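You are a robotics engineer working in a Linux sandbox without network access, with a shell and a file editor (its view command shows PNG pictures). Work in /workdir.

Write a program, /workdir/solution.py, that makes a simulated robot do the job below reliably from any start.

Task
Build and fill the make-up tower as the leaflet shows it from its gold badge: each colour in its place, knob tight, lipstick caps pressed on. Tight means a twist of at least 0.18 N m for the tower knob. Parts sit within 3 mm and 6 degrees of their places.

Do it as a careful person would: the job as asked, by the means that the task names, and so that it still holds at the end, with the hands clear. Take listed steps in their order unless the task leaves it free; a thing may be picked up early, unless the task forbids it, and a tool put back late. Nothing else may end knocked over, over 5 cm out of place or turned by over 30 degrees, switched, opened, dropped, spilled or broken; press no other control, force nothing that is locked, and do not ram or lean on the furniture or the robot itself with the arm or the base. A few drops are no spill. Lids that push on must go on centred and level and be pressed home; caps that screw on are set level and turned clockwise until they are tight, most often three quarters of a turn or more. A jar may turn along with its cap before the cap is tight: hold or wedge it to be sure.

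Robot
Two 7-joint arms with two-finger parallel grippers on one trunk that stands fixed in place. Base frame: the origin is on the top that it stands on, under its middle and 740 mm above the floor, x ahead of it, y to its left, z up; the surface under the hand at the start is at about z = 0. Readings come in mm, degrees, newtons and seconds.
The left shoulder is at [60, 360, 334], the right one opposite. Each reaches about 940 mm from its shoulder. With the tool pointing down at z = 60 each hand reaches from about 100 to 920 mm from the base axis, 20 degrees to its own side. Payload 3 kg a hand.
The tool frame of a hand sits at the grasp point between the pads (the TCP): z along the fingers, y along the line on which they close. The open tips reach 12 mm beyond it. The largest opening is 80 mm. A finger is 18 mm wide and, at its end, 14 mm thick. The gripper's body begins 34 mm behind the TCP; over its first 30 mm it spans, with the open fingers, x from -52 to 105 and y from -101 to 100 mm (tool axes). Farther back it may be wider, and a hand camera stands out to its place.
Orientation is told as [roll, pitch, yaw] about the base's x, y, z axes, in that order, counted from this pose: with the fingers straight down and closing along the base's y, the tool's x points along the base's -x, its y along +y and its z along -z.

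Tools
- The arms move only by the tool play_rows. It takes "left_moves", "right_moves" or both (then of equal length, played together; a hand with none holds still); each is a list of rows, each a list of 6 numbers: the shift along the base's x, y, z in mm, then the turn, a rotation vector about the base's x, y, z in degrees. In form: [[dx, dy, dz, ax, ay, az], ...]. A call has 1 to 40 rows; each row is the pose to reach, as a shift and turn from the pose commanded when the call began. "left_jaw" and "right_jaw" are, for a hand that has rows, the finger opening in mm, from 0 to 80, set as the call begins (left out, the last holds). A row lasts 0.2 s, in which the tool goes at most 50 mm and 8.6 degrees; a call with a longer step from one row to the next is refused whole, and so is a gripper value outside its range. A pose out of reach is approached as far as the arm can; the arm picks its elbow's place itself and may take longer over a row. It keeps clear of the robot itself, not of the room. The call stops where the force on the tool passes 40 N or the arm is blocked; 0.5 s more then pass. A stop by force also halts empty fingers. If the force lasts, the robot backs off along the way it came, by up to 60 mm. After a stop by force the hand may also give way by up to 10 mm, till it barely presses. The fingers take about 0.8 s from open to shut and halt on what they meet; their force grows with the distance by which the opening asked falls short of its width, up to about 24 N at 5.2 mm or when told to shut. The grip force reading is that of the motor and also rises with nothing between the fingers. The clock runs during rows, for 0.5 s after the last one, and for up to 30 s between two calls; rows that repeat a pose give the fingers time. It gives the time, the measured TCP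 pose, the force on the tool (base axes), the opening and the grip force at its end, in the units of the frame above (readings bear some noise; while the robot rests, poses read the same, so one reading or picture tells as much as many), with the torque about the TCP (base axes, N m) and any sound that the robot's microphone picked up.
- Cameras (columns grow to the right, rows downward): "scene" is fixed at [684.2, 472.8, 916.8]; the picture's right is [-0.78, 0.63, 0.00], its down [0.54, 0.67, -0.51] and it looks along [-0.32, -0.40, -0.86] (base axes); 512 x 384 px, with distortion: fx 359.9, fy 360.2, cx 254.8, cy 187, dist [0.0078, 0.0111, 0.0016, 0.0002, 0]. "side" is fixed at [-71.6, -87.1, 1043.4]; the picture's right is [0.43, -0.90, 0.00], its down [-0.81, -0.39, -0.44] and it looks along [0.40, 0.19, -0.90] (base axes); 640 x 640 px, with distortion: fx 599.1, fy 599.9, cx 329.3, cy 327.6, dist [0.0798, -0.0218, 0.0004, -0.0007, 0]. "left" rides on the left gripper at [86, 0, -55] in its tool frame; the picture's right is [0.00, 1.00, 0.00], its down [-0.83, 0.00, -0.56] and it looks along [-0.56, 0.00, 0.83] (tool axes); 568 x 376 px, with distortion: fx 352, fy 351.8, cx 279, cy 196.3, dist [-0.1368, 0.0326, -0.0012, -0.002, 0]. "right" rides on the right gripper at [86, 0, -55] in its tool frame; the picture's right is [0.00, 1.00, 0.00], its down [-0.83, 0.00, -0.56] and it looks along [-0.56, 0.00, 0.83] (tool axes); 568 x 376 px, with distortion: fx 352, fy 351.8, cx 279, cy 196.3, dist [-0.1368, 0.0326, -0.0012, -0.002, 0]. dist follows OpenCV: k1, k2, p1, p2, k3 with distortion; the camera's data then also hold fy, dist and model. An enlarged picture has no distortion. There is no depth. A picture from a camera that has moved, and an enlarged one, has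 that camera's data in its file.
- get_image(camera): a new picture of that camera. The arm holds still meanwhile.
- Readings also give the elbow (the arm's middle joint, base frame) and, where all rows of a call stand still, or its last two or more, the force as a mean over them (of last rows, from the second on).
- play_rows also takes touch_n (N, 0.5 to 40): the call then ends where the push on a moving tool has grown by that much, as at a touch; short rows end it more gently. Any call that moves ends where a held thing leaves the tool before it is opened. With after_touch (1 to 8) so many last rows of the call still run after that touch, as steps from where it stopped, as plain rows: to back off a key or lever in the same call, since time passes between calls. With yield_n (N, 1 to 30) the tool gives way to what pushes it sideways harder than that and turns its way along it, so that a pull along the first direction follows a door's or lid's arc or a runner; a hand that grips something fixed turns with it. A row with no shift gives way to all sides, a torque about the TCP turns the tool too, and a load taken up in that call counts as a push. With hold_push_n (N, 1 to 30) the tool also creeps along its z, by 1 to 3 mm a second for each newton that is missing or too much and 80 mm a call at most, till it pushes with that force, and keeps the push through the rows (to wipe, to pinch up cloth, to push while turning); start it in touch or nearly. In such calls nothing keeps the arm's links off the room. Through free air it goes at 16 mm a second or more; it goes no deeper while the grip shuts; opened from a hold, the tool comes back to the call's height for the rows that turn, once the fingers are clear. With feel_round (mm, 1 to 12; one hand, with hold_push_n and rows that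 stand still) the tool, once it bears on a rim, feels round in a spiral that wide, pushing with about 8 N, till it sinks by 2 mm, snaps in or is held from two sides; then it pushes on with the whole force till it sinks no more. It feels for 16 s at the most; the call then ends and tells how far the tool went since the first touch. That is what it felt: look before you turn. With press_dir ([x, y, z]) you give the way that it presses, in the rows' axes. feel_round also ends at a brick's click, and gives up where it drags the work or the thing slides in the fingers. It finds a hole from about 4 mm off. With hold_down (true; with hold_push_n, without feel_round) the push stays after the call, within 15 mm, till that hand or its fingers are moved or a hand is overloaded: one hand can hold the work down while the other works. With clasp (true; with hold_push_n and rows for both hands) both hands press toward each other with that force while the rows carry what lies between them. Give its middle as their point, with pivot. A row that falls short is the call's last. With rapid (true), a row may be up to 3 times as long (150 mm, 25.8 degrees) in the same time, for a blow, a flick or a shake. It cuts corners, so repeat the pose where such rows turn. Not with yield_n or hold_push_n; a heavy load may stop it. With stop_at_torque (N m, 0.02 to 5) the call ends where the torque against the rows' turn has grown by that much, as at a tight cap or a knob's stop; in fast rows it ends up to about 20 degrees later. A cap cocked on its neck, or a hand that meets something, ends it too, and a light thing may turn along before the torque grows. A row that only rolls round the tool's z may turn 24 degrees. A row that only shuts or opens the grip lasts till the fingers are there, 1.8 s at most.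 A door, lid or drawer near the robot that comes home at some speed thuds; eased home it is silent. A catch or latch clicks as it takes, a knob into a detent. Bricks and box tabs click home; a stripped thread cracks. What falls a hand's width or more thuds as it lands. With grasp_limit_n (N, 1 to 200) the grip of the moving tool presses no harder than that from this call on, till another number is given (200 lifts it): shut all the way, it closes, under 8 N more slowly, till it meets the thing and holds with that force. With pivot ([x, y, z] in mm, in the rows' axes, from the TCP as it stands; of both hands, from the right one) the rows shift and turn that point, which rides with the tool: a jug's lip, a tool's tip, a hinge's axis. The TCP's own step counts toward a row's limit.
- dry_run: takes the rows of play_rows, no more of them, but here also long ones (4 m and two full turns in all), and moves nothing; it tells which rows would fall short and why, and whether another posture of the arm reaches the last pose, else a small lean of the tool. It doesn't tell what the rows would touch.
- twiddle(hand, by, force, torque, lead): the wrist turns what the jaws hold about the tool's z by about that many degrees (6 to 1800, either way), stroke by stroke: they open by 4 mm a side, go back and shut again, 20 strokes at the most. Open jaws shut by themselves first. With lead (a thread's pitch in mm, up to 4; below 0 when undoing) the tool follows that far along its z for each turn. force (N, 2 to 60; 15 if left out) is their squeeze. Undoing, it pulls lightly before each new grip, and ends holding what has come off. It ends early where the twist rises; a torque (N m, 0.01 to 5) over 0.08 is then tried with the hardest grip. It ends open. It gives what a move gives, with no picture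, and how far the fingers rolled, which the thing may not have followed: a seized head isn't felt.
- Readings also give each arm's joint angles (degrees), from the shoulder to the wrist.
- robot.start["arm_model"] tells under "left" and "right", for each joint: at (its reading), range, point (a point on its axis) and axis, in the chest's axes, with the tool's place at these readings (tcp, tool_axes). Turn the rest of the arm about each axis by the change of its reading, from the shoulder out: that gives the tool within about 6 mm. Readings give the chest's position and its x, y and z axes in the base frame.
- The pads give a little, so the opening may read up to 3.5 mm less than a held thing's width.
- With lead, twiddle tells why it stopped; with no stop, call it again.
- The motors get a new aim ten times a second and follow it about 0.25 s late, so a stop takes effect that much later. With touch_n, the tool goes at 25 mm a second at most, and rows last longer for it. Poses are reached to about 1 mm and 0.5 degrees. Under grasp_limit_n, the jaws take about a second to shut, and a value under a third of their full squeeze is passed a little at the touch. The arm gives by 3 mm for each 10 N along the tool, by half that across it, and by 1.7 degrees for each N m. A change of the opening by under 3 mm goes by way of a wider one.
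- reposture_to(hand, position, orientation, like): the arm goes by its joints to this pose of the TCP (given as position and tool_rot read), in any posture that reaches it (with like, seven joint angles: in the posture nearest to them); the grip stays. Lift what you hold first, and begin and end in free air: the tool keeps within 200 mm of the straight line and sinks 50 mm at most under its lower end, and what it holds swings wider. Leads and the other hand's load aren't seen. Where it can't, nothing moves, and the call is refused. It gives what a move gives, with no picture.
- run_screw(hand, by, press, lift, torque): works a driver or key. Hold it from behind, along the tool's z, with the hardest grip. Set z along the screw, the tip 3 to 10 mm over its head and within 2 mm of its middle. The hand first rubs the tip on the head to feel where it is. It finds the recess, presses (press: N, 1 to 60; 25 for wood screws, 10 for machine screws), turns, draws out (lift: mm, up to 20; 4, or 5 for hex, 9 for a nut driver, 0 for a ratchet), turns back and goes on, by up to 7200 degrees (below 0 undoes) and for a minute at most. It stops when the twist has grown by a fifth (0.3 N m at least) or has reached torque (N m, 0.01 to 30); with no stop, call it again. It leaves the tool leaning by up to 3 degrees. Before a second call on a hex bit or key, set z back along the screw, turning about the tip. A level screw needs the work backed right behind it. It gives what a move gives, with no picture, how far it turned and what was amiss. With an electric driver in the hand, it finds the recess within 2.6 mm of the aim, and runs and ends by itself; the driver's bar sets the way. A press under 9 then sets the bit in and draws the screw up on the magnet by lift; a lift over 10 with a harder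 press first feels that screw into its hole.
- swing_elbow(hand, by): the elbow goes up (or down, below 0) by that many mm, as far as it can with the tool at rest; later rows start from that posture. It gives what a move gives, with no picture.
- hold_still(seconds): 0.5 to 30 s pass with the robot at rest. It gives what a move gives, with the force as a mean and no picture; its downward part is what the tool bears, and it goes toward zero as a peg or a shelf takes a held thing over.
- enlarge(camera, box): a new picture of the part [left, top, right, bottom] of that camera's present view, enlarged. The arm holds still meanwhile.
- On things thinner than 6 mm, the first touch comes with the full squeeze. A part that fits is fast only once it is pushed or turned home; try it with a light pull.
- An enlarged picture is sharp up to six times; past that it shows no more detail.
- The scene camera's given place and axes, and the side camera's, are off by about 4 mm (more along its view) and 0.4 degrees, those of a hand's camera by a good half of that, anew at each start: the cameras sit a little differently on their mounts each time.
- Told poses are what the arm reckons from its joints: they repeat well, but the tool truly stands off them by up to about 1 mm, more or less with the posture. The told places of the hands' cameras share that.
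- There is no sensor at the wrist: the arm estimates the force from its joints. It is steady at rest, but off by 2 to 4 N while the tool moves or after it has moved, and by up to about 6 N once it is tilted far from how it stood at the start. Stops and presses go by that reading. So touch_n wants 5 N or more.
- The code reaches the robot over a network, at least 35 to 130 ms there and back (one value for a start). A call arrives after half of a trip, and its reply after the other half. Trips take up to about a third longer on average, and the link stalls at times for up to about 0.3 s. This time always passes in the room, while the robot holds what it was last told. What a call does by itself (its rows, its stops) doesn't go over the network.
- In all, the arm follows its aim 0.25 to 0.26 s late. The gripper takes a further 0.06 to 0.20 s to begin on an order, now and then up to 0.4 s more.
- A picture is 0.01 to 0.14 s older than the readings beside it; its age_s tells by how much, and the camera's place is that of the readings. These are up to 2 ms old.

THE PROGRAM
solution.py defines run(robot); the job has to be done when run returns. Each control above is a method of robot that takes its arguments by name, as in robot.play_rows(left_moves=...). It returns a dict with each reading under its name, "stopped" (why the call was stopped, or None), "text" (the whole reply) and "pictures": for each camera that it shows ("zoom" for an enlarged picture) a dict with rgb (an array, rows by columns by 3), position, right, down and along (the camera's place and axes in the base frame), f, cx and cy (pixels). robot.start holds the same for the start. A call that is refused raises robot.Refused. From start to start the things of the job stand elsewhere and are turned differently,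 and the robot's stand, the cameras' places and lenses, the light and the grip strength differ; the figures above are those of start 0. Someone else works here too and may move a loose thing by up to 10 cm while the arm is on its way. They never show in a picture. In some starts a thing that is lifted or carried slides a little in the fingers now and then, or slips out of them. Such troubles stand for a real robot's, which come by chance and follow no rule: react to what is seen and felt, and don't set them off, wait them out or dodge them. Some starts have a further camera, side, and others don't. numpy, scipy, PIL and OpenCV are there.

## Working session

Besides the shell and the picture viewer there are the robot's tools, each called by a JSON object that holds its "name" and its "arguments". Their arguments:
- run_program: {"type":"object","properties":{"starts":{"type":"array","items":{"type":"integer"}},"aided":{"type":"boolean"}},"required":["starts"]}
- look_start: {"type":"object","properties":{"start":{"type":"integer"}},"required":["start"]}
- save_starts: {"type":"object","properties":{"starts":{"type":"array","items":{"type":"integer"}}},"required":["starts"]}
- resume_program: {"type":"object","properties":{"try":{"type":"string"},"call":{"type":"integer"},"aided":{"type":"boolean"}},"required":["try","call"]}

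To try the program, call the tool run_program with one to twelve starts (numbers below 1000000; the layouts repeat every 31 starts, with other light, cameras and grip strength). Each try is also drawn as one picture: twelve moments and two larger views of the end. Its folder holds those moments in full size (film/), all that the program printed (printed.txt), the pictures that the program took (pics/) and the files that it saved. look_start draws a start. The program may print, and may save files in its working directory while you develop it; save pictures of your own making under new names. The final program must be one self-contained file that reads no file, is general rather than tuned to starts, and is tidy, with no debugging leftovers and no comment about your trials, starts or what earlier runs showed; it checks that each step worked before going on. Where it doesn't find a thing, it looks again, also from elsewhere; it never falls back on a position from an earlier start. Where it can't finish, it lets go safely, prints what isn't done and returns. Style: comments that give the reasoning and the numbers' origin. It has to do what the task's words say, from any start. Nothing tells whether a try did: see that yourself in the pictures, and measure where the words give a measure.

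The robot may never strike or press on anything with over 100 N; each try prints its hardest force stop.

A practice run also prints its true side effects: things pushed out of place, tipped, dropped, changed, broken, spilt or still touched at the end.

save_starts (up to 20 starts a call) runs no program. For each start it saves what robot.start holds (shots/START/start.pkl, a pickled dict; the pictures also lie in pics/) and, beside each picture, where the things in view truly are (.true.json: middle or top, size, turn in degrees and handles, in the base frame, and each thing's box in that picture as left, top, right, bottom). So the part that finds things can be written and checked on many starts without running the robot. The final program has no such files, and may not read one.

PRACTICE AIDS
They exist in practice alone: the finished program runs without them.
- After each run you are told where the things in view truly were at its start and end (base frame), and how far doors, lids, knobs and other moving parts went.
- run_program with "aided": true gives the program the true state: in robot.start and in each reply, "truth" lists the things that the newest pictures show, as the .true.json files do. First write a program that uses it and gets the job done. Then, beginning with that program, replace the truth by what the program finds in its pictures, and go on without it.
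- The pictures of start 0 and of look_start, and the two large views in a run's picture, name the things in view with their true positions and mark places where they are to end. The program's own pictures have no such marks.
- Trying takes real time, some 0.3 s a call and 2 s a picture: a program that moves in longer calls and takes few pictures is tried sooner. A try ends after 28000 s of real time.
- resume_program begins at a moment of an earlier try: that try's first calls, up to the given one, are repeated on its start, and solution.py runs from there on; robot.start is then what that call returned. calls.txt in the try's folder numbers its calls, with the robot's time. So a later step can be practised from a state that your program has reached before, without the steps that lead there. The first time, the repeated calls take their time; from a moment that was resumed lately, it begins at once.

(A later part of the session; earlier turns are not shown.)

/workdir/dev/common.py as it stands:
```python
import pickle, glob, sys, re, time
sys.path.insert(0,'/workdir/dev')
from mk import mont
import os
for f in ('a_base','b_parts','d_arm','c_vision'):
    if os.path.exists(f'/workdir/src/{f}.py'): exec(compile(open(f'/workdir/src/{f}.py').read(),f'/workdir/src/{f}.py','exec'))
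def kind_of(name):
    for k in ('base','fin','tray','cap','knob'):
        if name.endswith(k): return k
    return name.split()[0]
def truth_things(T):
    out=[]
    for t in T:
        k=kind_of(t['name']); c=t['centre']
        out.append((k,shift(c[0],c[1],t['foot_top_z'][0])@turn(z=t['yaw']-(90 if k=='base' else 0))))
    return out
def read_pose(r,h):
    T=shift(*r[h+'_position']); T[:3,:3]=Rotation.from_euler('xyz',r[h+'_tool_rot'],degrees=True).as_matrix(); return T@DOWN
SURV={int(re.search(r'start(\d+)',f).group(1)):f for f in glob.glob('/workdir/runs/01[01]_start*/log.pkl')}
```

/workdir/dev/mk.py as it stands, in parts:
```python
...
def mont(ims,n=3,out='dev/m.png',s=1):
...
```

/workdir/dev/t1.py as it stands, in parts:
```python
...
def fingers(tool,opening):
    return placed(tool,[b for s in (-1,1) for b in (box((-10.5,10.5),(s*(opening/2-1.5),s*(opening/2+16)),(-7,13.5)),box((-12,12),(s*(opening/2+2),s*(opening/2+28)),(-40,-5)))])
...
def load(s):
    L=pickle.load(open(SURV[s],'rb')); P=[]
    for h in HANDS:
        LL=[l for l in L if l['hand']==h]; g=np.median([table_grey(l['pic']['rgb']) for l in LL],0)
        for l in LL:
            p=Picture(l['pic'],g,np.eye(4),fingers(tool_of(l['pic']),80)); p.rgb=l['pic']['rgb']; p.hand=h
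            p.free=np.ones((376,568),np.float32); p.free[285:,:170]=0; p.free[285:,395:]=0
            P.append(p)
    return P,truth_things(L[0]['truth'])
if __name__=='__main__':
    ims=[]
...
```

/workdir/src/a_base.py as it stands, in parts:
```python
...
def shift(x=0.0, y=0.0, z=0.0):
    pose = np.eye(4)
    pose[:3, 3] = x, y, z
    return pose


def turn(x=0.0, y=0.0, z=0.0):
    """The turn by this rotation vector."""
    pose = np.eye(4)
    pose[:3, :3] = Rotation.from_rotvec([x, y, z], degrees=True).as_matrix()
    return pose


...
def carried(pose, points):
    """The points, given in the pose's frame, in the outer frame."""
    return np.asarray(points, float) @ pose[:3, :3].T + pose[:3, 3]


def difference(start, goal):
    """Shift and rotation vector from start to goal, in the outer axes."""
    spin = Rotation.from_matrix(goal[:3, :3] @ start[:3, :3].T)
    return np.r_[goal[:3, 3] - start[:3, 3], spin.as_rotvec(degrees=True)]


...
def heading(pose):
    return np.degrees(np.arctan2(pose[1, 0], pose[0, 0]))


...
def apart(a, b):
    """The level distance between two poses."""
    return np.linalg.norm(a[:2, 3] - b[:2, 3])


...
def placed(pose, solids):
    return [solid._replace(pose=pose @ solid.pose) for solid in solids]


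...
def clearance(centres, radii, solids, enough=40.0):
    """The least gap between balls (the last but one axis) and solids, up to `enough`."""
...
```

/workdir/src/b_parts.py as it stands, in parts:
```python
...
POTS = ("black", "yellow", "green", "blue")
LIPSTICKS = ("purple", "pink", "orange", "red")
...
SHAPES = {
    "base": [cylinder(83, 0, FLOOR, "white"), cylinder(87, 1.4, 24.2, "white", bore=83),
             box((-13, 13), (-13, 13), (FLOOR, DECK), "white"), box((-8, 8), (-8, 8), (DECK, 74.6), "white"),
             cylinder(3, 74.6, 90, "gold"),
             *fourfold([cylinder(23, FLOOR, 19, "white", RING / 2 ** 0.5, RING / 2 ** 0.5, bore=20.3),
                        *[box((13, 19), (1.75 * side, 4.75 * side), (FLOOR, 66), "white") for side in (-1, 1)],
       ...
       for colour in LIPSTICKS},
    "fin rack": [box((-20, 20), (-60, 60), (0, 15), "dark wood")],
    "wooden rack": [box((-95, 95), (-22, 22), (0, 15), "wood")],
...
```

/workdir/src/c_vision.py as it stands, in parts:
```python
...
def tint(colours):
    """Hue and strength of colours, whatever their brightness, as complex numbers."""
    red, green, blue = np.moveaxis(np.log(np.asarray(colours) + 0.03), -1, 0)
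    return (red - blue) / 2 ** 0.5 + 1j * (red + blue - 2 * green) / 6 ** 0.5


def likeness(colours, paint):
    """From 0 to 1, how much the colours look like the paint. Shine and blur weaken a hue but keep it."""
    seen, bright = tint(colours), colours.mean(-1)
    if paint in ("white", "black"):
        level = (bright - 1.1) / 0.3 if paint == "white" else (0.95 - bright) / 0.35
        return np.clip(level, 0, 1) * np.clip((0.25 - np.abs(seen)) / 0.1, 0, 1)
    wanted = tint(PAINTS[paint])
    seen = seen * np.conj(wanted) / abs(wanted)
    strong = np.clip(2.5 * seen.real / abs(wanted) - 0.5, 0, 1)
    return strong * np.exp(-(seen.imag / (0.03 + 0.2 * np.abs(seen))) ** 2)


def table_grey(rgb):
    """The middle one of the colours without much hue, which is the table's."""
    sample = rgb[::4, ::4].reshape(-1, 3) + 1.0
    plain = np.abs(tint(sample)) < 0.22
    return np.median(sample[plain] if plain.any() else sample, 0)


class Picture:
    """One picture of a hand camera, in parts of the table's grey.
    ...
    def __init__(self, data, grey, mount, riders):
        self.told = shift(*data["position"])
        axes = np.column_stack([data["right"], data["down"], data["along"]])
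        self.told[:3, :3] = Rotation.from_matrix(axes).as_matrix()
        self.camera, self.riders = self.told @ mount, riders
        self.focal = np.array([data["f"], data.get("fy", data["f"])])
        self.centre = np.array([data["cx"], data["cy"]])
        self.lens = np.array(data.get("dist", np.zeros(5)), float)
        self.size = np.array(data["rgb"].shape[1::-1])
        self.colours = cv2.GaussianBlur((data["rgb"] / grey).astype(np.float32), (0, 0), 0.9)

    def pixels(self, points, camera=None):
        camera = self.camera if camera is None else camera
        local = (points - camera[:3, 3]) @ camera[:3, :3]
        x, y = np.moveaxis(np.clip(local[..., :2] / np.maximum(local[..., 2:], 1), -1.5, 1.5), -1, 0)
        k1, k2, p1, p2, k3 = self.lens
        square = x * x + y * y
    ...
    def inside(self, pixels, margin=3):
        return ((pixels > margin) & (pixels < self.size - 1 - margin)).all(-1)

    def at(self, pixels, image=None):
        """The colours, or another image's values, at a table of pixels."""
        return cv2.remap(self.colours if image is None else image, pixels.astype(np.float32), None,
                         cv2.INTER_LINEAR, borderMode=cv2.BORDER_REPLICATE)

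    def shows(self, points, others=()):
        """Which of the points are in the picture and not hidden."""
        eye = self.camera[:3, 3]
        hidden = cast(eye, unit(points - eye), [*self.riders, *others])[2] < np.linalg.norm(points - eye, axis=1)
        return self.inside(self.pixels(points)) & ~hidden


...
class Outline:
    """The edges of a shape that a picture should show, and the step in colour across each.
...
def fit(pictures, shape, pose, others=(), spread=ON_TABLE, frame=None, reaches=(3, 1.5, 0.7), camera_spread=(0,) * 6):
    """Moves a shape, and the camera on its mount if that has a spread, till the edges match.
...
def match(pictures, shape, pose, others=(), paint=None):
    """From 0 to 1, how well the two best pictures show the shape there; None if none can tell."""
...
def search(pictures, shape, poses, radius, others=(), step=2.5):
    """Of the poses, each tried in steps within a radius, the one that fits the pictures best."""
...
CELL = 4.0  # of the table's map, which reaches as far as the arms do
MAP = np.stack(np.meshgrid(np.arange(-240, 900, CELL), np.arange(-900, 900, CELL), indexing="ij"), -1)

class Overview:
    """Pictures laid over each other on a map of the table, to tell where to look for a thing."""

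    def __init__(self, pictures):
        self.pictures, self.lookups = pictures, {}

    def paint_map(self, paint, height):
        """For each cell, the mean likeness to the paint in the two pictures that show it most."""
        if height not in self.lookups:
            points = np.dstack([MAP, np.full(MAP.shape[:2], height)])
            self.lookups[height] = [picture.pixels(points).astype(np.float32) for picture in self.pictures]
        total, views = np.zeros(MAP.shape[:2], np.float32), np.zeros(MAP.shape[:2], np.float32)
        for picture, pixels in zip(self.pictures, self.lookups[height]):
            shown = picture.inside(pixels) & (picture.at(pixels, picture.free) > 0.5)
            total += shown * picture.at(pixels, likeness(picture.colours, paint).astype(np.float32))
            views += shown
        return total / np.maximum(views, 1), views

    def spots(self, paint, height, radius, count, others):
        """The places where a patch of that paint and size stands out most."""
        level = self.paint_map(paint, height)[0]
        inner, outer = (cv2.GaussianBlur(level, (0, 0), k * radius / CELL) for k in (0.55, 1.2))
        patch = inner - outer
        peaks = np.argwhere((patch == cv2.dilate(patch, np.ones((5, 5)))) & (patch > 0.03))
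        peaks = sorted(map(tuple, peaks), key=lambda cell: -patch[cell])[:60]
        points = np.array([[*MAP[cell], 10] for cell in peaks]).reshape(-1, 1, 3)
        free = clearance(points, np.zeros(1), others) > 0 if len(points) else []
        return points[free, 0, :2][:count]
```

View /workdir/dev/m.png

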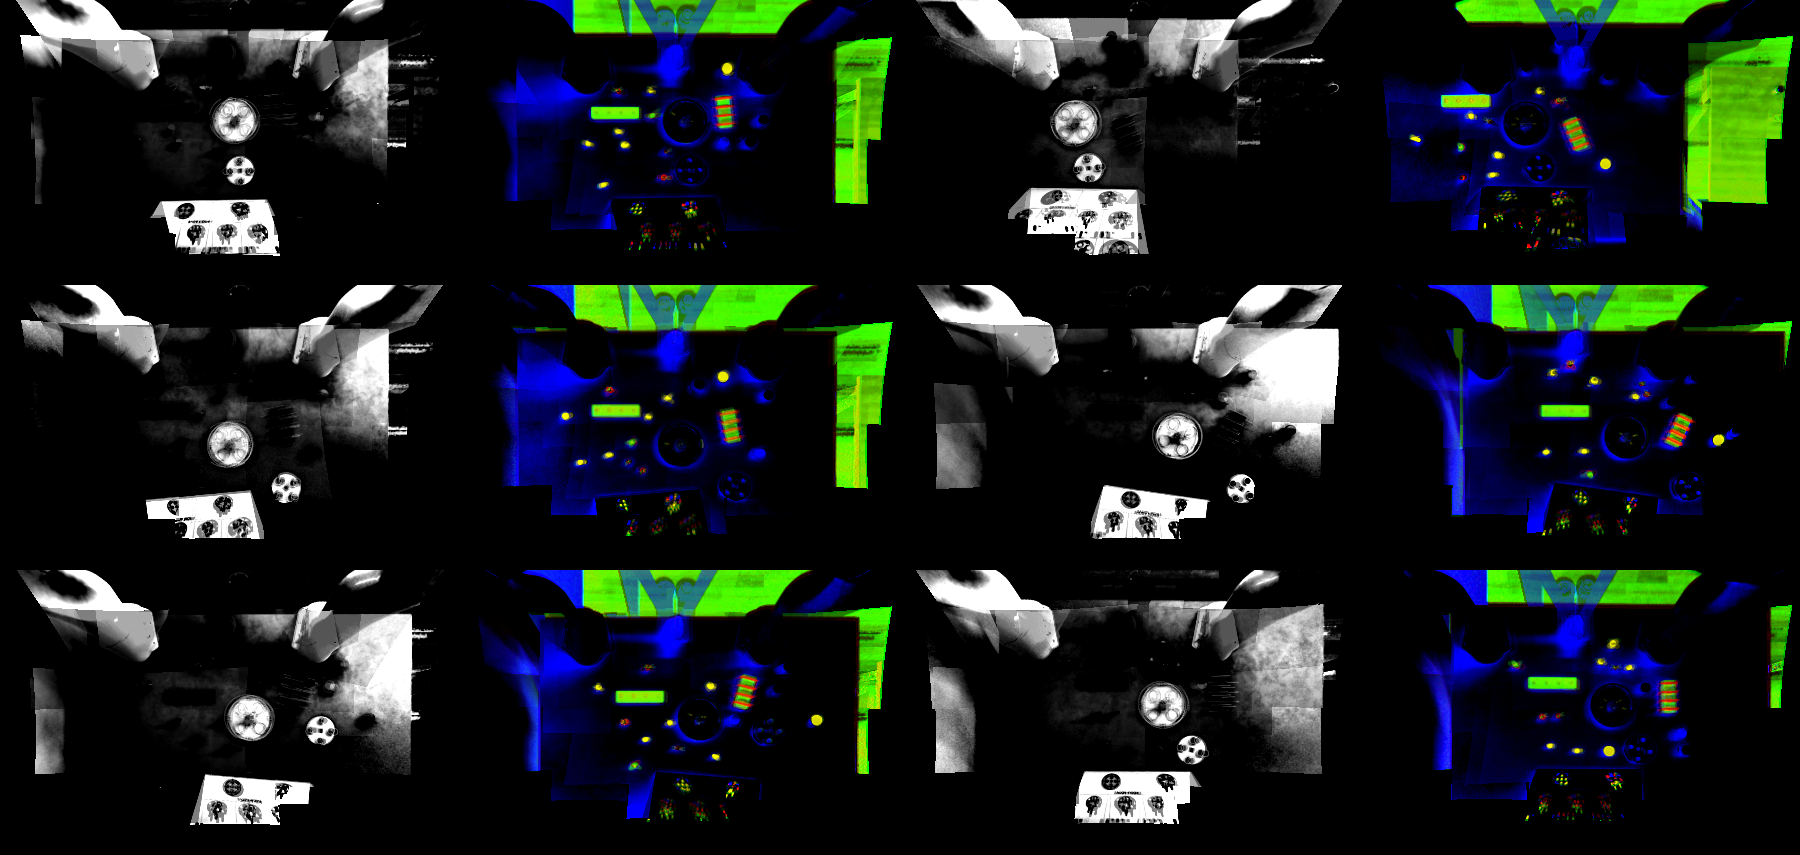

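```bash
cd /workdir; python3 - <<'E'
s=open('src/c_vision.py').read()
i=s.index('class Overview:')
s=s[:i]+'''class Overview:
    """Pictures laid over each other on a map of the table, to tell where to look for a thing."""

    def __init__(self, pictures):
        self.pictures, self.lookups = pictures, {}

    def blend(self, paint, height, stress):
        """The mean over the pictures of what `stress` makes of each one's map of that paint."""
        if height not in self.lookups:
            points = np.dstack([MAP, np.full(MAP.shape[:2], height)])
            self.lookups[height] = [picture.pixels(points).astype(np.float32) for picture in self.pictures]
        total, views = np.zeros((2, *MAP.shape[:2]), np.float32)
        for picture, pixels in zip(self.pictures, self.lookups[height]):
            shown = (picture.inside(pixels) & (picture.at(pixels, picture.covered) < 0.5)).astype(np.float32)
            colours = picture.at(pixels)
            if paint in ("white", "black"):  # the table has a sheen: only contrast tells these
                level = np.log(colours.min(-1) + 0.03) if paint == "white" else -np.log(colours.max(-1) + 0.03)
            else:
                level = likeness(colours, paint).astype(np.float32)
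            total += shown * stress(level, shown)
            views += shown
        return total / np.maximum(views, 1)

    def spots(self, paint, height, radius, count, others):
        """The free places where a patch of that paint and size stands out most."""
        def stress(level, shown):
            inner, outer = (blurred(level * shown, k * radius) / (blurred(shown, k * radius) + 1e-3) for k in (0.55, 1.2))
            return inner - outer

        patch = self.blend(paint, height, stress)
        peaks = np.argwhere((patch == cv2.dilate(patch, np.ones((5, 5)))) & (patch > 0.03))
        peaks = sorted(map(tuple, peaks), key=lambda cell: -patch[cell])[:80]
        points = np.array([[*MAP[cell], 10] for cell in peaks]).reshape(-1, 1, 3)
        return points[clearance(points, np.zeros(1), others) > 0, 0, :2][:count] if peaks else []

    def leaflet(self):
        """The leaflet's pose, from its foot: a straight step to white, 420 long and no longer."""
        def stress(level, shown):
            whole = cv2.erode(shown, np.ones((5, 1)))
            return np.clip(np.roll(level, -1, 0) - np.roll(level, 1, 0), -0.3, 0.3) * whole

        steps = self.blend("white", 0, stress)
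        along = np.arange(-300, 301, CELL)
        best, pose = 0, None
        for yaw in range(-30, 31):
            kernel = np.zeros((91, len(along)), np.float32)
            cells = carried(turn(z=yaw), np.c_[0 * along, along, 0 * along])[:, :2] / CELL
            rows, columns = np.round(cells + np.array(kernel.shape) // 2).astype(int).T
            kernel[rows, columns] = np.where(np.abs(along) < 210, 1, -1)
            scores = cv2.filter2D(steps, -1, kernel, borderType=cv2.BORDER_CONSTANT) * (MAP[..., 0] > 300)
            if scores.max() > best:
                best, pose = scores.max(), shift(*MAP.reshape(-1, 2)[scores.argmax()]) @ turn(z=yaw)
        return pose if best > 10 else None

    def find(self, shape, paint, poses, others, tries=4):
        """Scores and poses of the likeliest places of a shape that rests in one of these poses."""
        coloured = [solid for solid in placed(poses[0], shape) if solid.paint == paint]
        middle = np.mean([solid.pose[:3, 3] for solid in coloured], 0)
        radius = max(np.hypot(*(solid.pose[:2, 3] - middle[:2])) + solid.half.max() for solid in coloured)
        found = []
        for spot in self.spots(paint, 10 * round(middle[2] / 10), radius, tries, others):
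            trials = [shift(*spot) @ pose for pose in poses]
            pictures = nearest(self.pictures, trials[0], 3)
            pose = search(pictures, shape, trials, 8 + radius / 6, others)
            pose = fit(pictures, shape, pose, others)[0]
            found.append((match(pictures, shape, pose, others, paint) or 0, pose))
        return sorted(found, key=lambda item: -item[0])


def blurred(level, width):
    return cv2.GaussianBlur(level, (0, 0), width / CELL)


def nearest(pictures, pose, count):
    """The pictures that have this place nearest to their middle and not behind the fingers."""
    middle = carried(pose, [[0, 0, 15]])
    showing = [picture for picture in pictures if picture.shows(middle)[0]]
    return sorted(showing, key=lambda picture: np.linalg.norm(picture.pixels(middle) - picture.centre))[:count]
'''
s=s.replace('''(0, 0), 0.9)

    def pixels''','''(0, 0), 0.9)
        self.covered = np.zeros(self.size[::-1], np.float32)
        for solid in riders:
            corners = self.pixels(carried(solid.pose, solid.half * list(itertools.product((-1, 1), repeat=3))))
            cv2.fillConvexPoly(self.covered, cv2.convexHull(corners.astype(np.int32)), 1)

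    def pixels''')
open('src/c_vision.py','w').write(s)
s=open('src/b_parts.py').read()
s=s.replace('''    "fin rack"''','''    "leaflet": placed(turn(y=-50), [box((0, 297), (-210, 210), (-2, 0), "white")]),
    "fin rack"''')
open('src/b_parts.py','w').write(s)
s=open('dev/t1.py').read()
s=s[:s.index("if __name__")].replace("            p.free=np.ones((376,568),np.float32); p.free[285:,:170]=0; p.free[285:,395:]=0\n","")
s+='''
def draw(p,items,others=(),s=1):
    im=cv2.resize(np.clip(p.rgb*1.3,0,255).astype(np.uint8),None,fx=s,fy=s,interpolation=cv2.INTER_CUBIC)
    for shape,pose in items:
        if not p.inside(p.pixels(pose[:3,3]),-300): continue
        o=Outline(p,shape,pose,list(others))
        for u,v in (p.pixels(carried(pose,o.points))+.5)*s-.5: 
            if 0<=u<im.shape[1]-1 and 0<=v<im.shape[0]-1: im[int(round(v)),int(round(u))]=(0,255,0)
    im[cv2.resize(cv2.morphologyEx(p.covered,cv2.MORPH_GRADIENT,np.ones((2,2))),None,fx=s,fy=s)>.5]=(255,0,0)
    return im
def feet(s):
    st=pickle.load(open(f'/workdir/shots/{s%31}/start.pkl','rb'))
    return POST+[x for h in HANDS for x in Arm(st['arm_model'][h],shift(*st['chest position'])).foot]
if __name__=='__main__':
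    ims=[]
    for s in eval(sys.argv[1]):
        P,T=load(s); O=Overview(P); t0=time.time(); others=feet(s); items=[]
        lf=O.leaflet(); lf2=fit(P,SHAPES['leaflet'],lf,reaches=(8,4,2),spread=(20,20,0,0,5,10))[0]
        print('== start',s,'leaflet',np.round(lf[:2,3]),round(heading(lf)),np.round(difference(lf,lf2),1),round(match(P,SHAPES['leaflet'],lf2),2),round(time.time()-t0,1))
        others+=placed(lf,[box((0,300),(-225,225),(0,11))])+[x._replace(paint=None) for x in placed(lf2,SHAPES['leaflet'])]; items.append((SHAPES['leaflet'],lf2))
        finset=SHAPES['fin rack']+[x for k in (-1.5,-.5,.5,1.5) for x in placed(shift(0,34*k,4),SHAPES['fin'])]
        for kind,paint,yaws,tries in [('base','white',range(0,90,6),3),('tray','white',range(0,90,6),4),('fins','fin',range(0,180,6),2),('wooden rack','wood',range(0,180,5),3)]+[(c,c,[0],4 if c!='black' else 8) for c in POTS+LIPSTICKS]+[('cap','gold',[0],10),('knob','gold',[0],10)]:
            t=time.time(); shape=finset if kind=='fins' else SHAPES[kind]
            F=O.find(shape,paint,[turn(z=y) for y in yaws],others,tries)
            tr=[p for k,p in T if k==kind]
            if kind=='fins': tr=[np.mean([p for k,p in T if k=='fin'],0)]
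            def err(p):
                if not tr: return ''
                q=min(tr,key=lambda q:apart(p,q))
                return '(%.1f'%apart(p,q)+(' %.1f)'%((heading(p)-heading(q)+45)%90-45) if len(yaws)>1 else ')') if apart(p,q)<15 else ''
            print(f'{kind:8s} {time.time()-t:.1f}s',*[f'{sc:.2f}@{p[0,3]:.0f},{p[1,3]:.0f}{err(p)}' for sc,p in F[:7 if paint=='gold' else 3]])
            if F and paint!='gold': others+=placed(F[0][1],shape); items.append((shape,F[0][1]))
        ims+=[draw(P[i],items) for i in (1,2,5)]
    mont(ims,3)
'''
open('dev/t1.py','w').write(s)
E
python3 dev/t1.py '[2,7,23]'
```

```text
== start 2 leaflet [560. -48.] 1 [ -1.1   2.1   0.   -0.  -10.1  -0.2] 0.95 0.5
base     2.6s 0.01@-45,160 0.00@676,764 0.00@-80,-468
tray     1.3s 0.09@226,81 0.00@166,775 0.00@670,763
fins     1.8s 0.53@204,196(0.4 -0.1) 0.00@620,648
wooden rack 1.0s 0.34@443,739 0.17@-227,-314 0.14@-248,403
black    0.3s 0.61@328,195(0.9) 0.15@-248,-523 0.00@211,655
yellow   0.3s 0.65@35,206(1.3) 0.08@508,-290 0.06@321,-355
green    0.2s 0.50@237,351(0.7)
blue     0.3s 0.51@326,300(0.4) 0.00@-192,48 0.00@-140,-26
purple   0.3s 0.21@365,-39(1.3)
pink     0.3s 0.35@120,-228(2.9) 0.34@120,-228(2.9) 0.14@468,-45
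orange   0.3s 0.39@221,-94(1.8) 0.15@208,-316 0.11@225,-177
red      0.2s 0.40@468,-47(2.3) 0.07@469,-31
cap      0.5s 0.64@332,-351 0.60@283,-227(2.2) 0.57@497,-288(2.3) 0.41@119,-96 0.40@338,-201 0.38@208,-320 0.33@208,-269
knob     0.5s 0.42@336,-202 0.20@498,-289 0.14@333,-348 0.14@286,-227 0.13@84,739 0.12@117,-95 0.10@113,734
== start 7 leaflet [ 512. -168.] -1 [ 0.7  3.5  0.   0.  -9.  -0.1] 0.95 0.5
base     5.4s 0.02@-72,-169 0.01@-89,168 0.01@-65,166
tray     1.2s 0.09@-225,590 0.02@-109,155 0.00@-224,-5
fins     1.5s 0.36@293,4(2.7 1.5) 0.01@-236,423
wooden rack 0.8s 0.23@-242,-403 0.18@-226,387 0.17@-235,231
black    0.3s 0.23@583,496 0.06@563,464 0.01@125,812
yellow   0.2s 0.66@414,119(2.8) 0.13@318,-649 0.08@374,-303
green    0.1s 0.53@60,132(2.7)
blue     0.2s 0.41@23,-197(1.3) 0.00@-140,-32 0.00@-209,-111
purple   0.2s 0.02@256,-333(14.6)
pink     0.2s 0.18@468,-448(0.9) 0.18@162,-68 0.00@231,-1
orange   0.2s 0.33@348,-457(3.9) 0.11@184,-507 0.10@548,465
red      0.2s 0.41@162,-68(1.6) 0.00@186,-35
cap      0.4s 0.73@312,-641 0.71@456,-332(0.5) 0.69@122,-144 0.69@223,-417(0.9) 0.42@376,-312 0.34@159,-519 0.33@161,-466
knob     0.4s 0.53@378,-310 0.45@316,-639 0.33@458,-329 0.30@221,-420 0.23@119,-143 0.13@157,-418 0.12@162,-519
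== start 23 leaflet [588. 120.] -8 [-1.2  2.3  0.  -0.  -7.9 -0.2] 0.94 0.4
base     4.8s 0.04@348,227 0.01@-4,164 0.00@-84,-468
tray     1.1s 0.09@-223,549 0.00@409,494 0.00@-232,11
fins     2.6s 0.60@338,417(1.7 0.2) 0.50@369,402
wooden rack 0.8s 0.27@-149,-261 0.20@-261,417 0.00@-100,872
black    0.3s 0.47@354,629 0.32@134,464 0.30@-250,-559
yellow   0.3s 0.63@377,569(1.3) 0.08@132,74 0.05@436,-119
green    0.2s 0.57@224,388(2.0)
blue     0.3s 0.61@125,485(3.3) 0.00@-190,-106 0.00@-82,-51
purple   0.2s 0.29@155,265(1.7)
pink     0.3s 0.34@195,287(2.4) 0.06@331,446 0.06@394,416
orange   0.2s 0.39@514,57(1.3) 0.18@259,-117 0.05@-89,-301
red      0.2s 0.16@78,-21(2.9)
cap      0.4s 0.66@423,34(0.1) 0.60@426,-116 0.58@205,240 0.53@110,-89(1.0) 0.33@144,69 0.31@261,-15 0.27@261,36
knob     0.4s 0.41@140,75 0.29@425,37 0.18@111,-89 0.17@208,241 0.12@426,-114 0.11@249,-120 0.09@251,45
```

View /workdir/dev/m.png

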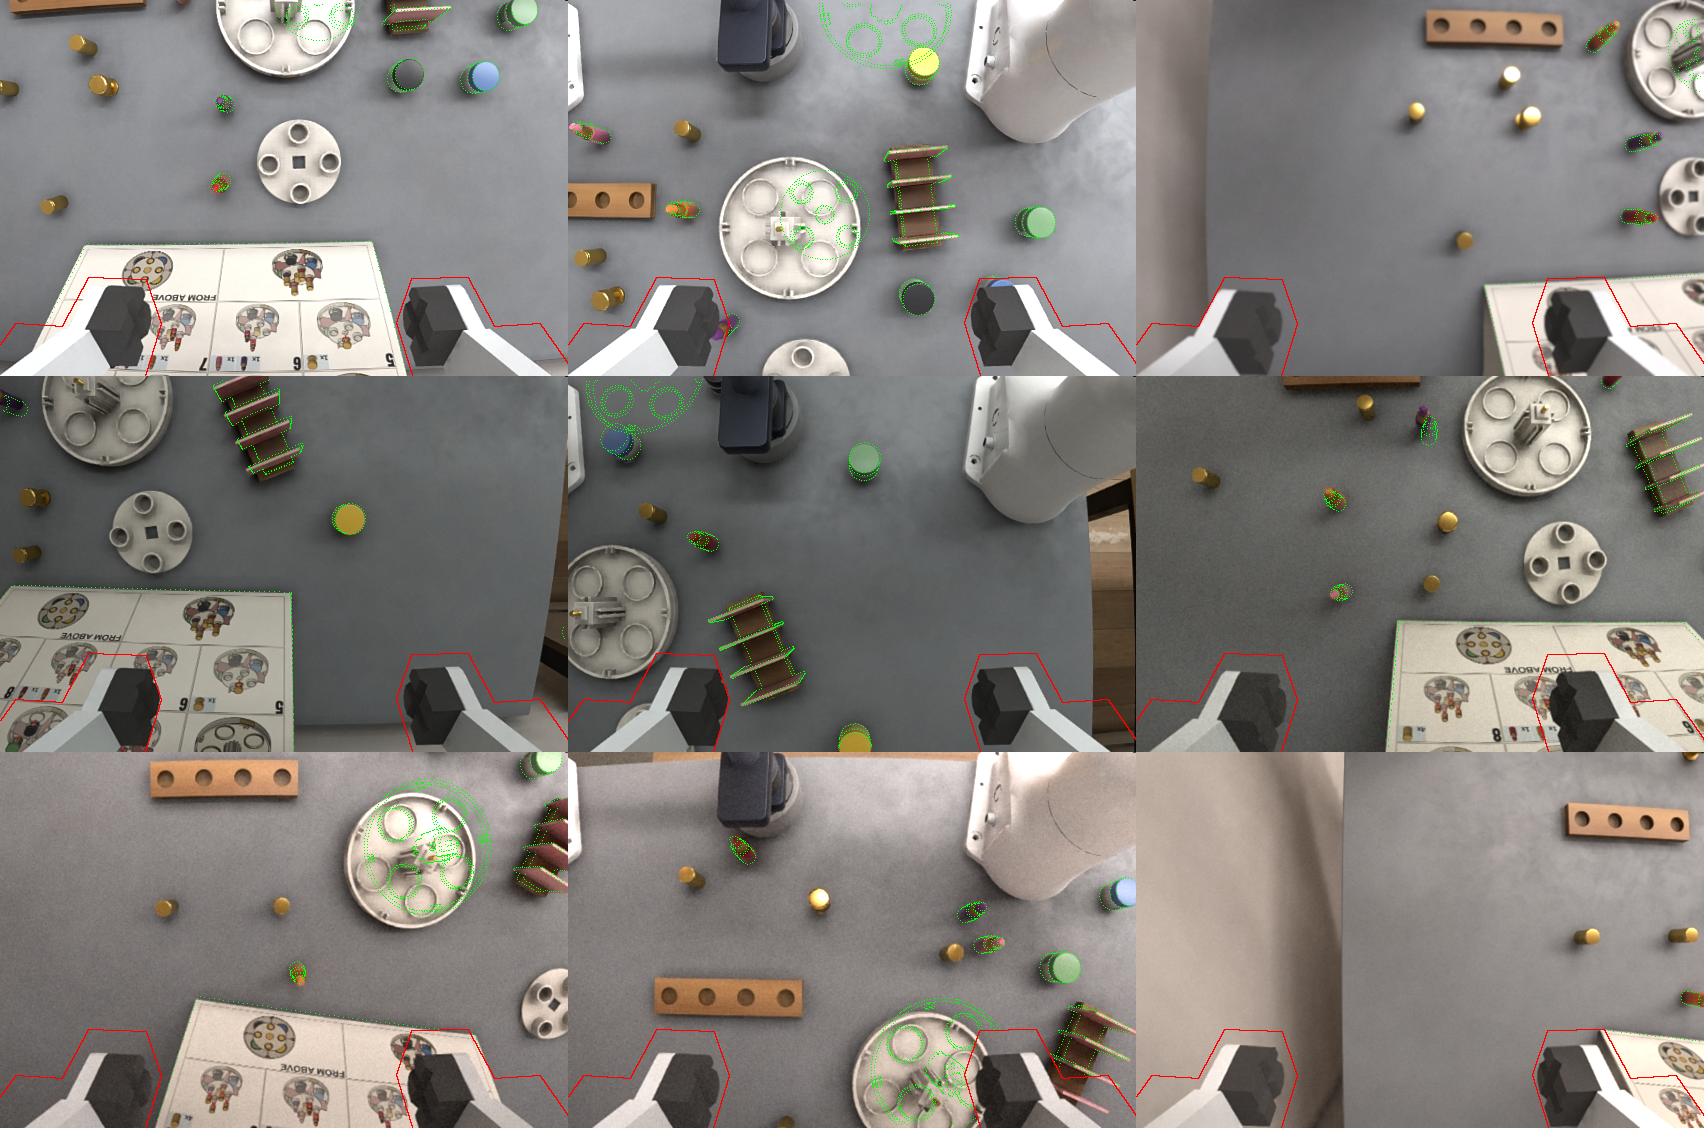

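```bash
cd /workdir; python3 - <<'E'
s=open('src/c_vision.py').read()
i=s.index('class Overview:'); j=s.index('    def leaflet(self)')
s=s[:i]+'''class Overview:
    """Pictures laid over each other on a map of the table, to tell where to look for a thing."""

    def __init__(self, pictures):
        self.pictures, self.lookups = pictures, {}
        # The table is grey; the floor and the furniture round it are wood.
        plain = self.blend(lambda colours: np.abs(tint(colours)) < 0.2, 0)
        self.table = blurred(np.nan_to_num(plain), 50) > 0.45 * blurred(np.isfinite(plain), 50) + 0.01

    def blend(self, level, height):
        """The mean over the pictures of a function of their colours, for each cell at that height."""
        if height not in self.lookups:
            points = np.dstack([MAP, np.full(MAP.shape[:2], height)])
            self.lookups[height] = [picture.pixels(points).astype(np.float32) for picture in self.pictures]
        total, views = np.zeros((2, *MAP.shape[:2]))
        for picture, pixels in zip(self.pictures, self.lookups[height]):
            shown = picture.inside(pixels) & (picture.at(pixels, picture.covered) < 0.5)
            total[shown] += level(picture.at(pixels)[shown])
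            views += shown
        return total / np.where(views > 0, views, np.nan)

    def spots(self, paint, height, radius, count, others):
        """The free places on the table where a patch of that paint and size stands out most."""
        def level(colours):
            if paint in ("white", "black"):  # the table has a sheen: only contrast tells these
                return np.log(colours.min(-1) + 0.03) if paint == "white" else -np.log(colours.max(-1) + 0.03)
            return likeness(colours, paint)

        levels = self.blend(level, height)
        seen = np.isfinite(levels)
        inner, outer = (blurred(np.nan_to_num(levels), width) / (blurred(seen, width) + 1e-3) for width in (0.4 * radius, 6))
        # It has to stand out on six sides of eight: a neighbour may be alike.
        sides = [np.roll(outer, np.round(turn(z=45 * k)[:2, 0] * (radius + 16) / CELL).astype(int), (0, 1))
                 for k in range(8)]
        patch = (inner - np.sort(sides, 0)[-3]) * seen * self.table
        peaks = np.argwhere((inner == cv2.dilate(inner, np.ones((3, 3)))) & (patch > 0.03))
        peaks = sorted(map(tuple, peaks), key=lambda cell: -patch[cell])[:80]
        points = np.array([[*MAP[cell], 10] for cell in peaks]).reshape(-1, 1, 3)
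        return points[clearance(points, np.zeros(1), others) > 5, 0, :2][:count] if peaks else []

'''+s[j:]
s=s.replace('''        def stress(level, shown):
            whole = cv2.erode(shown, np.ones((5, 1)))
            return np.clip(np.roll(level, -1, 0) - np.roll(level, 1, 0), -0.3, 0.3) * whole

        steps = self.blend("white", 0, stress)
''','''        level = self.blend(lambda colours: np.log(colours.min(-1) + 0.03), 0)
        steps = np.nan_to_num(np.clip(np.roll(level, -1, 0) - np.roll(level, 1, 0), -0.3, 0.3))
''')
s=s.replace("cv2.GaussianBlur(level, (0, 0), width / CELL)","cv2.GaussianBlur(level.astype(np.float32), (0, 0), width / CELL)")
s=s.replace("trials, 8 + radius / 6, others","trials, 14 + radius / 8, others")
s=s.replace('''    if paint in ("white", "black"):
        level = (bright - 1.1) / 0.3 if paint == "white" else (0.95 - bright) / 0.35
        return np.clip(level, 0, 1) * np.clip((0.25 - np.abs(seen)) / 0.1, 0, 1)
''','''    if paint in ("white", "black"):
        return np.clip((0.25 - np.abs(seen)) / 0.1, 0, 1)
''').replace("seen, bright = tint(colours), colours.mean(-1)","seen = tint(colours)")
s=s.replace("self.colours = cv2.GaussianBlur((data[\"rgb\"] / grey).astype(np.float32), (0, 0), 0.9)","self.colours = cv2.GaussianBlur((data[\"rgb\"] / grey).astype(np.float32), (0, 0), 0.7)")
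open('src/c_vision.py','w').write(s)
s=open('src/b_parts.py').read()
s=s.replace('turn(y=-50)','turn(y=-60)')
open('src/b_parts.py','w').write(s)
s=open('dev/t1.py').read()
s=s.replace("p=Picture(l['pic'],g,","p=Picture(l['pic'],g*(table_grey(l['pic']['rgb'])/g).mean(),")
s=s.replace("            if F and paint!='gold'","""            if kind=='base':
                for h in HANDS:
                    PP=[p for p in P if p.hand==h]; _,m=fit(nearest(PP,F[0][1],5),shape,tr[0],others,spread=(.5,.5,0,0,0,.5),camera_spread=(2,2,2,.22,.22,.22))
                    for p in PP: p.camera=p.told@m
                O=Overview(P)
            if F and paint!='gold'""").replace("for c in POTS+LIPSTICKS","for c in LIPSTICKS+POTS[::-1]").replace("[('cap','gold',[0],10),('knob','gold',[0],10)]","[('cap','gold',[0],7),('knob','gold',[0],7)]")
open('dev/t1.py','w').write(s)
E
python3 dev/t1.py '[2,7,23]'
```

```text
== start 2 leaflet [560. -48.] 1 [-1.1  1.7  0.  -0.  -1.2 -0.2] 0.95 0.4
base     5.1s 0.32@243,39(0.3 -0.1) 0.04@-259,538 0.01@-27,168
tray     1.5s 0.54@442,57(0.6 0.1) 0.08@-240,558 0.06@-233,-584
fins     3.1s 0.49@205,192(3.8 -0.2) 0.00@470,-28
wooden rack 2.3s 0.60@211,-240 0.00@32,231 0.00@515,-289
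purple   0.2s 0.21@366,-38(0.6)
pink     0.2s 0.44@123,-227(0.4) 0.44@123,-227(0.4) 0.14@470,-44
orange   0.2s 0.41@223,-94(0.1) 0.07@469,-45 0.03@-128,-108
red      0.1s 0.45@470,-46(0.6)
blue     0.2s 0.50@326,300(0.3) 0.00@-136,-26 0.00@-190,-50
green    0.1s 0.52@237,352(0.8)
yellow   0.2s 0.70@35,207(1.6) 0.09@509,-289 0.06@328,-359
black    0.4s 0.53@328,196(0.3) 0.36@337,286 0.24@120,313
cap      0.3s 0.71@499,-288(0.5) 0.65@334,-350 0.64@285,-226(0.5) 0.53@121,-95 0.36@341,-201 0.07@-209,462 0.06@-129,133
knob     0.4s 0.45@338,-201 0.24@501,-287 0.14@287,-224 0.14@334,-352 0.14@122,-98 0.05@-236,498 0.04@226,-93
== start 7 leaflet [ 512. -164.] -1 [ 0.7 -0.8  0.   0.   0.7 -0.1] 0.94 0.4
base     3.3s 0.07@247,-182 0.00@-137,-519 -0.00@-168,548
tray     1.5s 0.12@401,-140 0.11@-250,560 0.10@-204,-512
fins     1.5s 0.48@290,9(7.7 -0.4)
wooden rack 2.2s 0.47@161,-440 0.01@391,-303 0.01@327,-463
purple   0.2s 0.30@244,-342(0.7) 0.29@244,-342(1.2)
pink     0.2s 0.21@467,-447(2.1) 0.15@161,-69 0.15@161,-69
orange   0.2s 0.34@347,-456(2.8) 0.12@161,-69 0.09@312,-640
red      0.2s 0.42@161,-68(0.5) 0.42@161,-69(0.5) 0.00@185,-27
blue     0.2s 0.40@24,-197(0.8) 0.00@-212,127 0.00@-140,-33
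green    0.1s 0.58@58,132(0.6) 0.00@-174,64
yellow   0.2s 0.71@412,119(0.6) 0.13@317,-648 0.10@385,-311
black    0.3s 0.27@582,497 0.23@322,-638 0.23@478,-146
cap      0.3s 0.74@312,-639 0.72@456,-331(0.3) 0.72@222,-417(0.5) 0.69@122,-144 0.41@376,-312 0.12@-177,-131 0.09@604,455
knob     0.3s 0.55@378,-310 0.33@459,-330 0.28@220,-415 0.25@309,-640 0.22@119,-144 0.03@-228,509 0.00@696,496
== start 23 leaflet [588. 116.] -8 [-1.   5.9  0.  -0.   0.1 -0.5] 0.91 0.4
base     1.5s 0.01@-203,534 0.01@-223,776 0.00@-86,-492
tray     1.4s 0.54@570,459(0.4 -0.3) 0.11@338,234 0.08@-259,-576
fins     1.5s 0.61@338,417(1.8 0.2) 0.02@628,-482
wooden rack 1.3s 0.61@261,-41 0.10@-16,-465 0.05@576,-471
purple   0.2s 0.29@154,266(1.6) 0.28@155,265(1.7)
pink     0.2s 0.36@195,287(2.4) 0.07@80,-21 0.07@79,-21
orange   0.2s 0.40@514,57(1.3) 0.08@382,393 0.05@79,-21
red      0.2s 0.17@78,-21(2.5) 0.15@79,-21(4.0) 0.15@77,-21(2.6)
blue     0.1s 0.58@125,485(3.3) 0.00@-82,-61
green    0.1s 0.57@224,388(2.0)
yellow   0.2s 0.59@377,569(1.3) 0.07@136,65 0.07@432,29
black    0.3s 0.52@354,629 0.46@134,466 0.41@380,198
cap      0.3s 0.67@423,34(0.1) 0.60@426,-116 0.56@110,-89(1.0) 0.54@205,240 0.33@144,68 0.03@-70,-98 0.00@-55,647
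knob     0.3s 0.43@140,75 0.30@425,37 0.18@107,-89 0.15@208,241 0.12@426,-114 0.02@-106,-110 0.00@64,-17
```

```bash
cd /workdir; cat > dev/t2.py <<'E'
from t1 import *
ims=[]
for s in (2,3,7,9,12,14,15,17,19,22,23,25):
    P,T=load(s); q=[p for k,p in T if k=='black'][0]
    for p in (nearest(P,q,2)*2)[:2]:
        c=p.pixels(carried(q,[0,0,20])); im=cv2.getRectSubPix(p.rgb,(64,64),tuple(map(float,c))); im=cv2.resize(np.clip(im*1.4,0,255).astype(np.uint8),None,fx=3,fy=3,interpolation=cv2.INTER_CUBIC)
        cv2.putText(im,f"{s} {match([p],SHAPES['black'],fit([p],SHAPES['black'],q)[0],[],'black'):.2f}",(3,15),0,.5,(255,255,0),1); ims.append(im)
mont(ims,8)
E
python3 dev/t2.py
```

```text
(no output)
```

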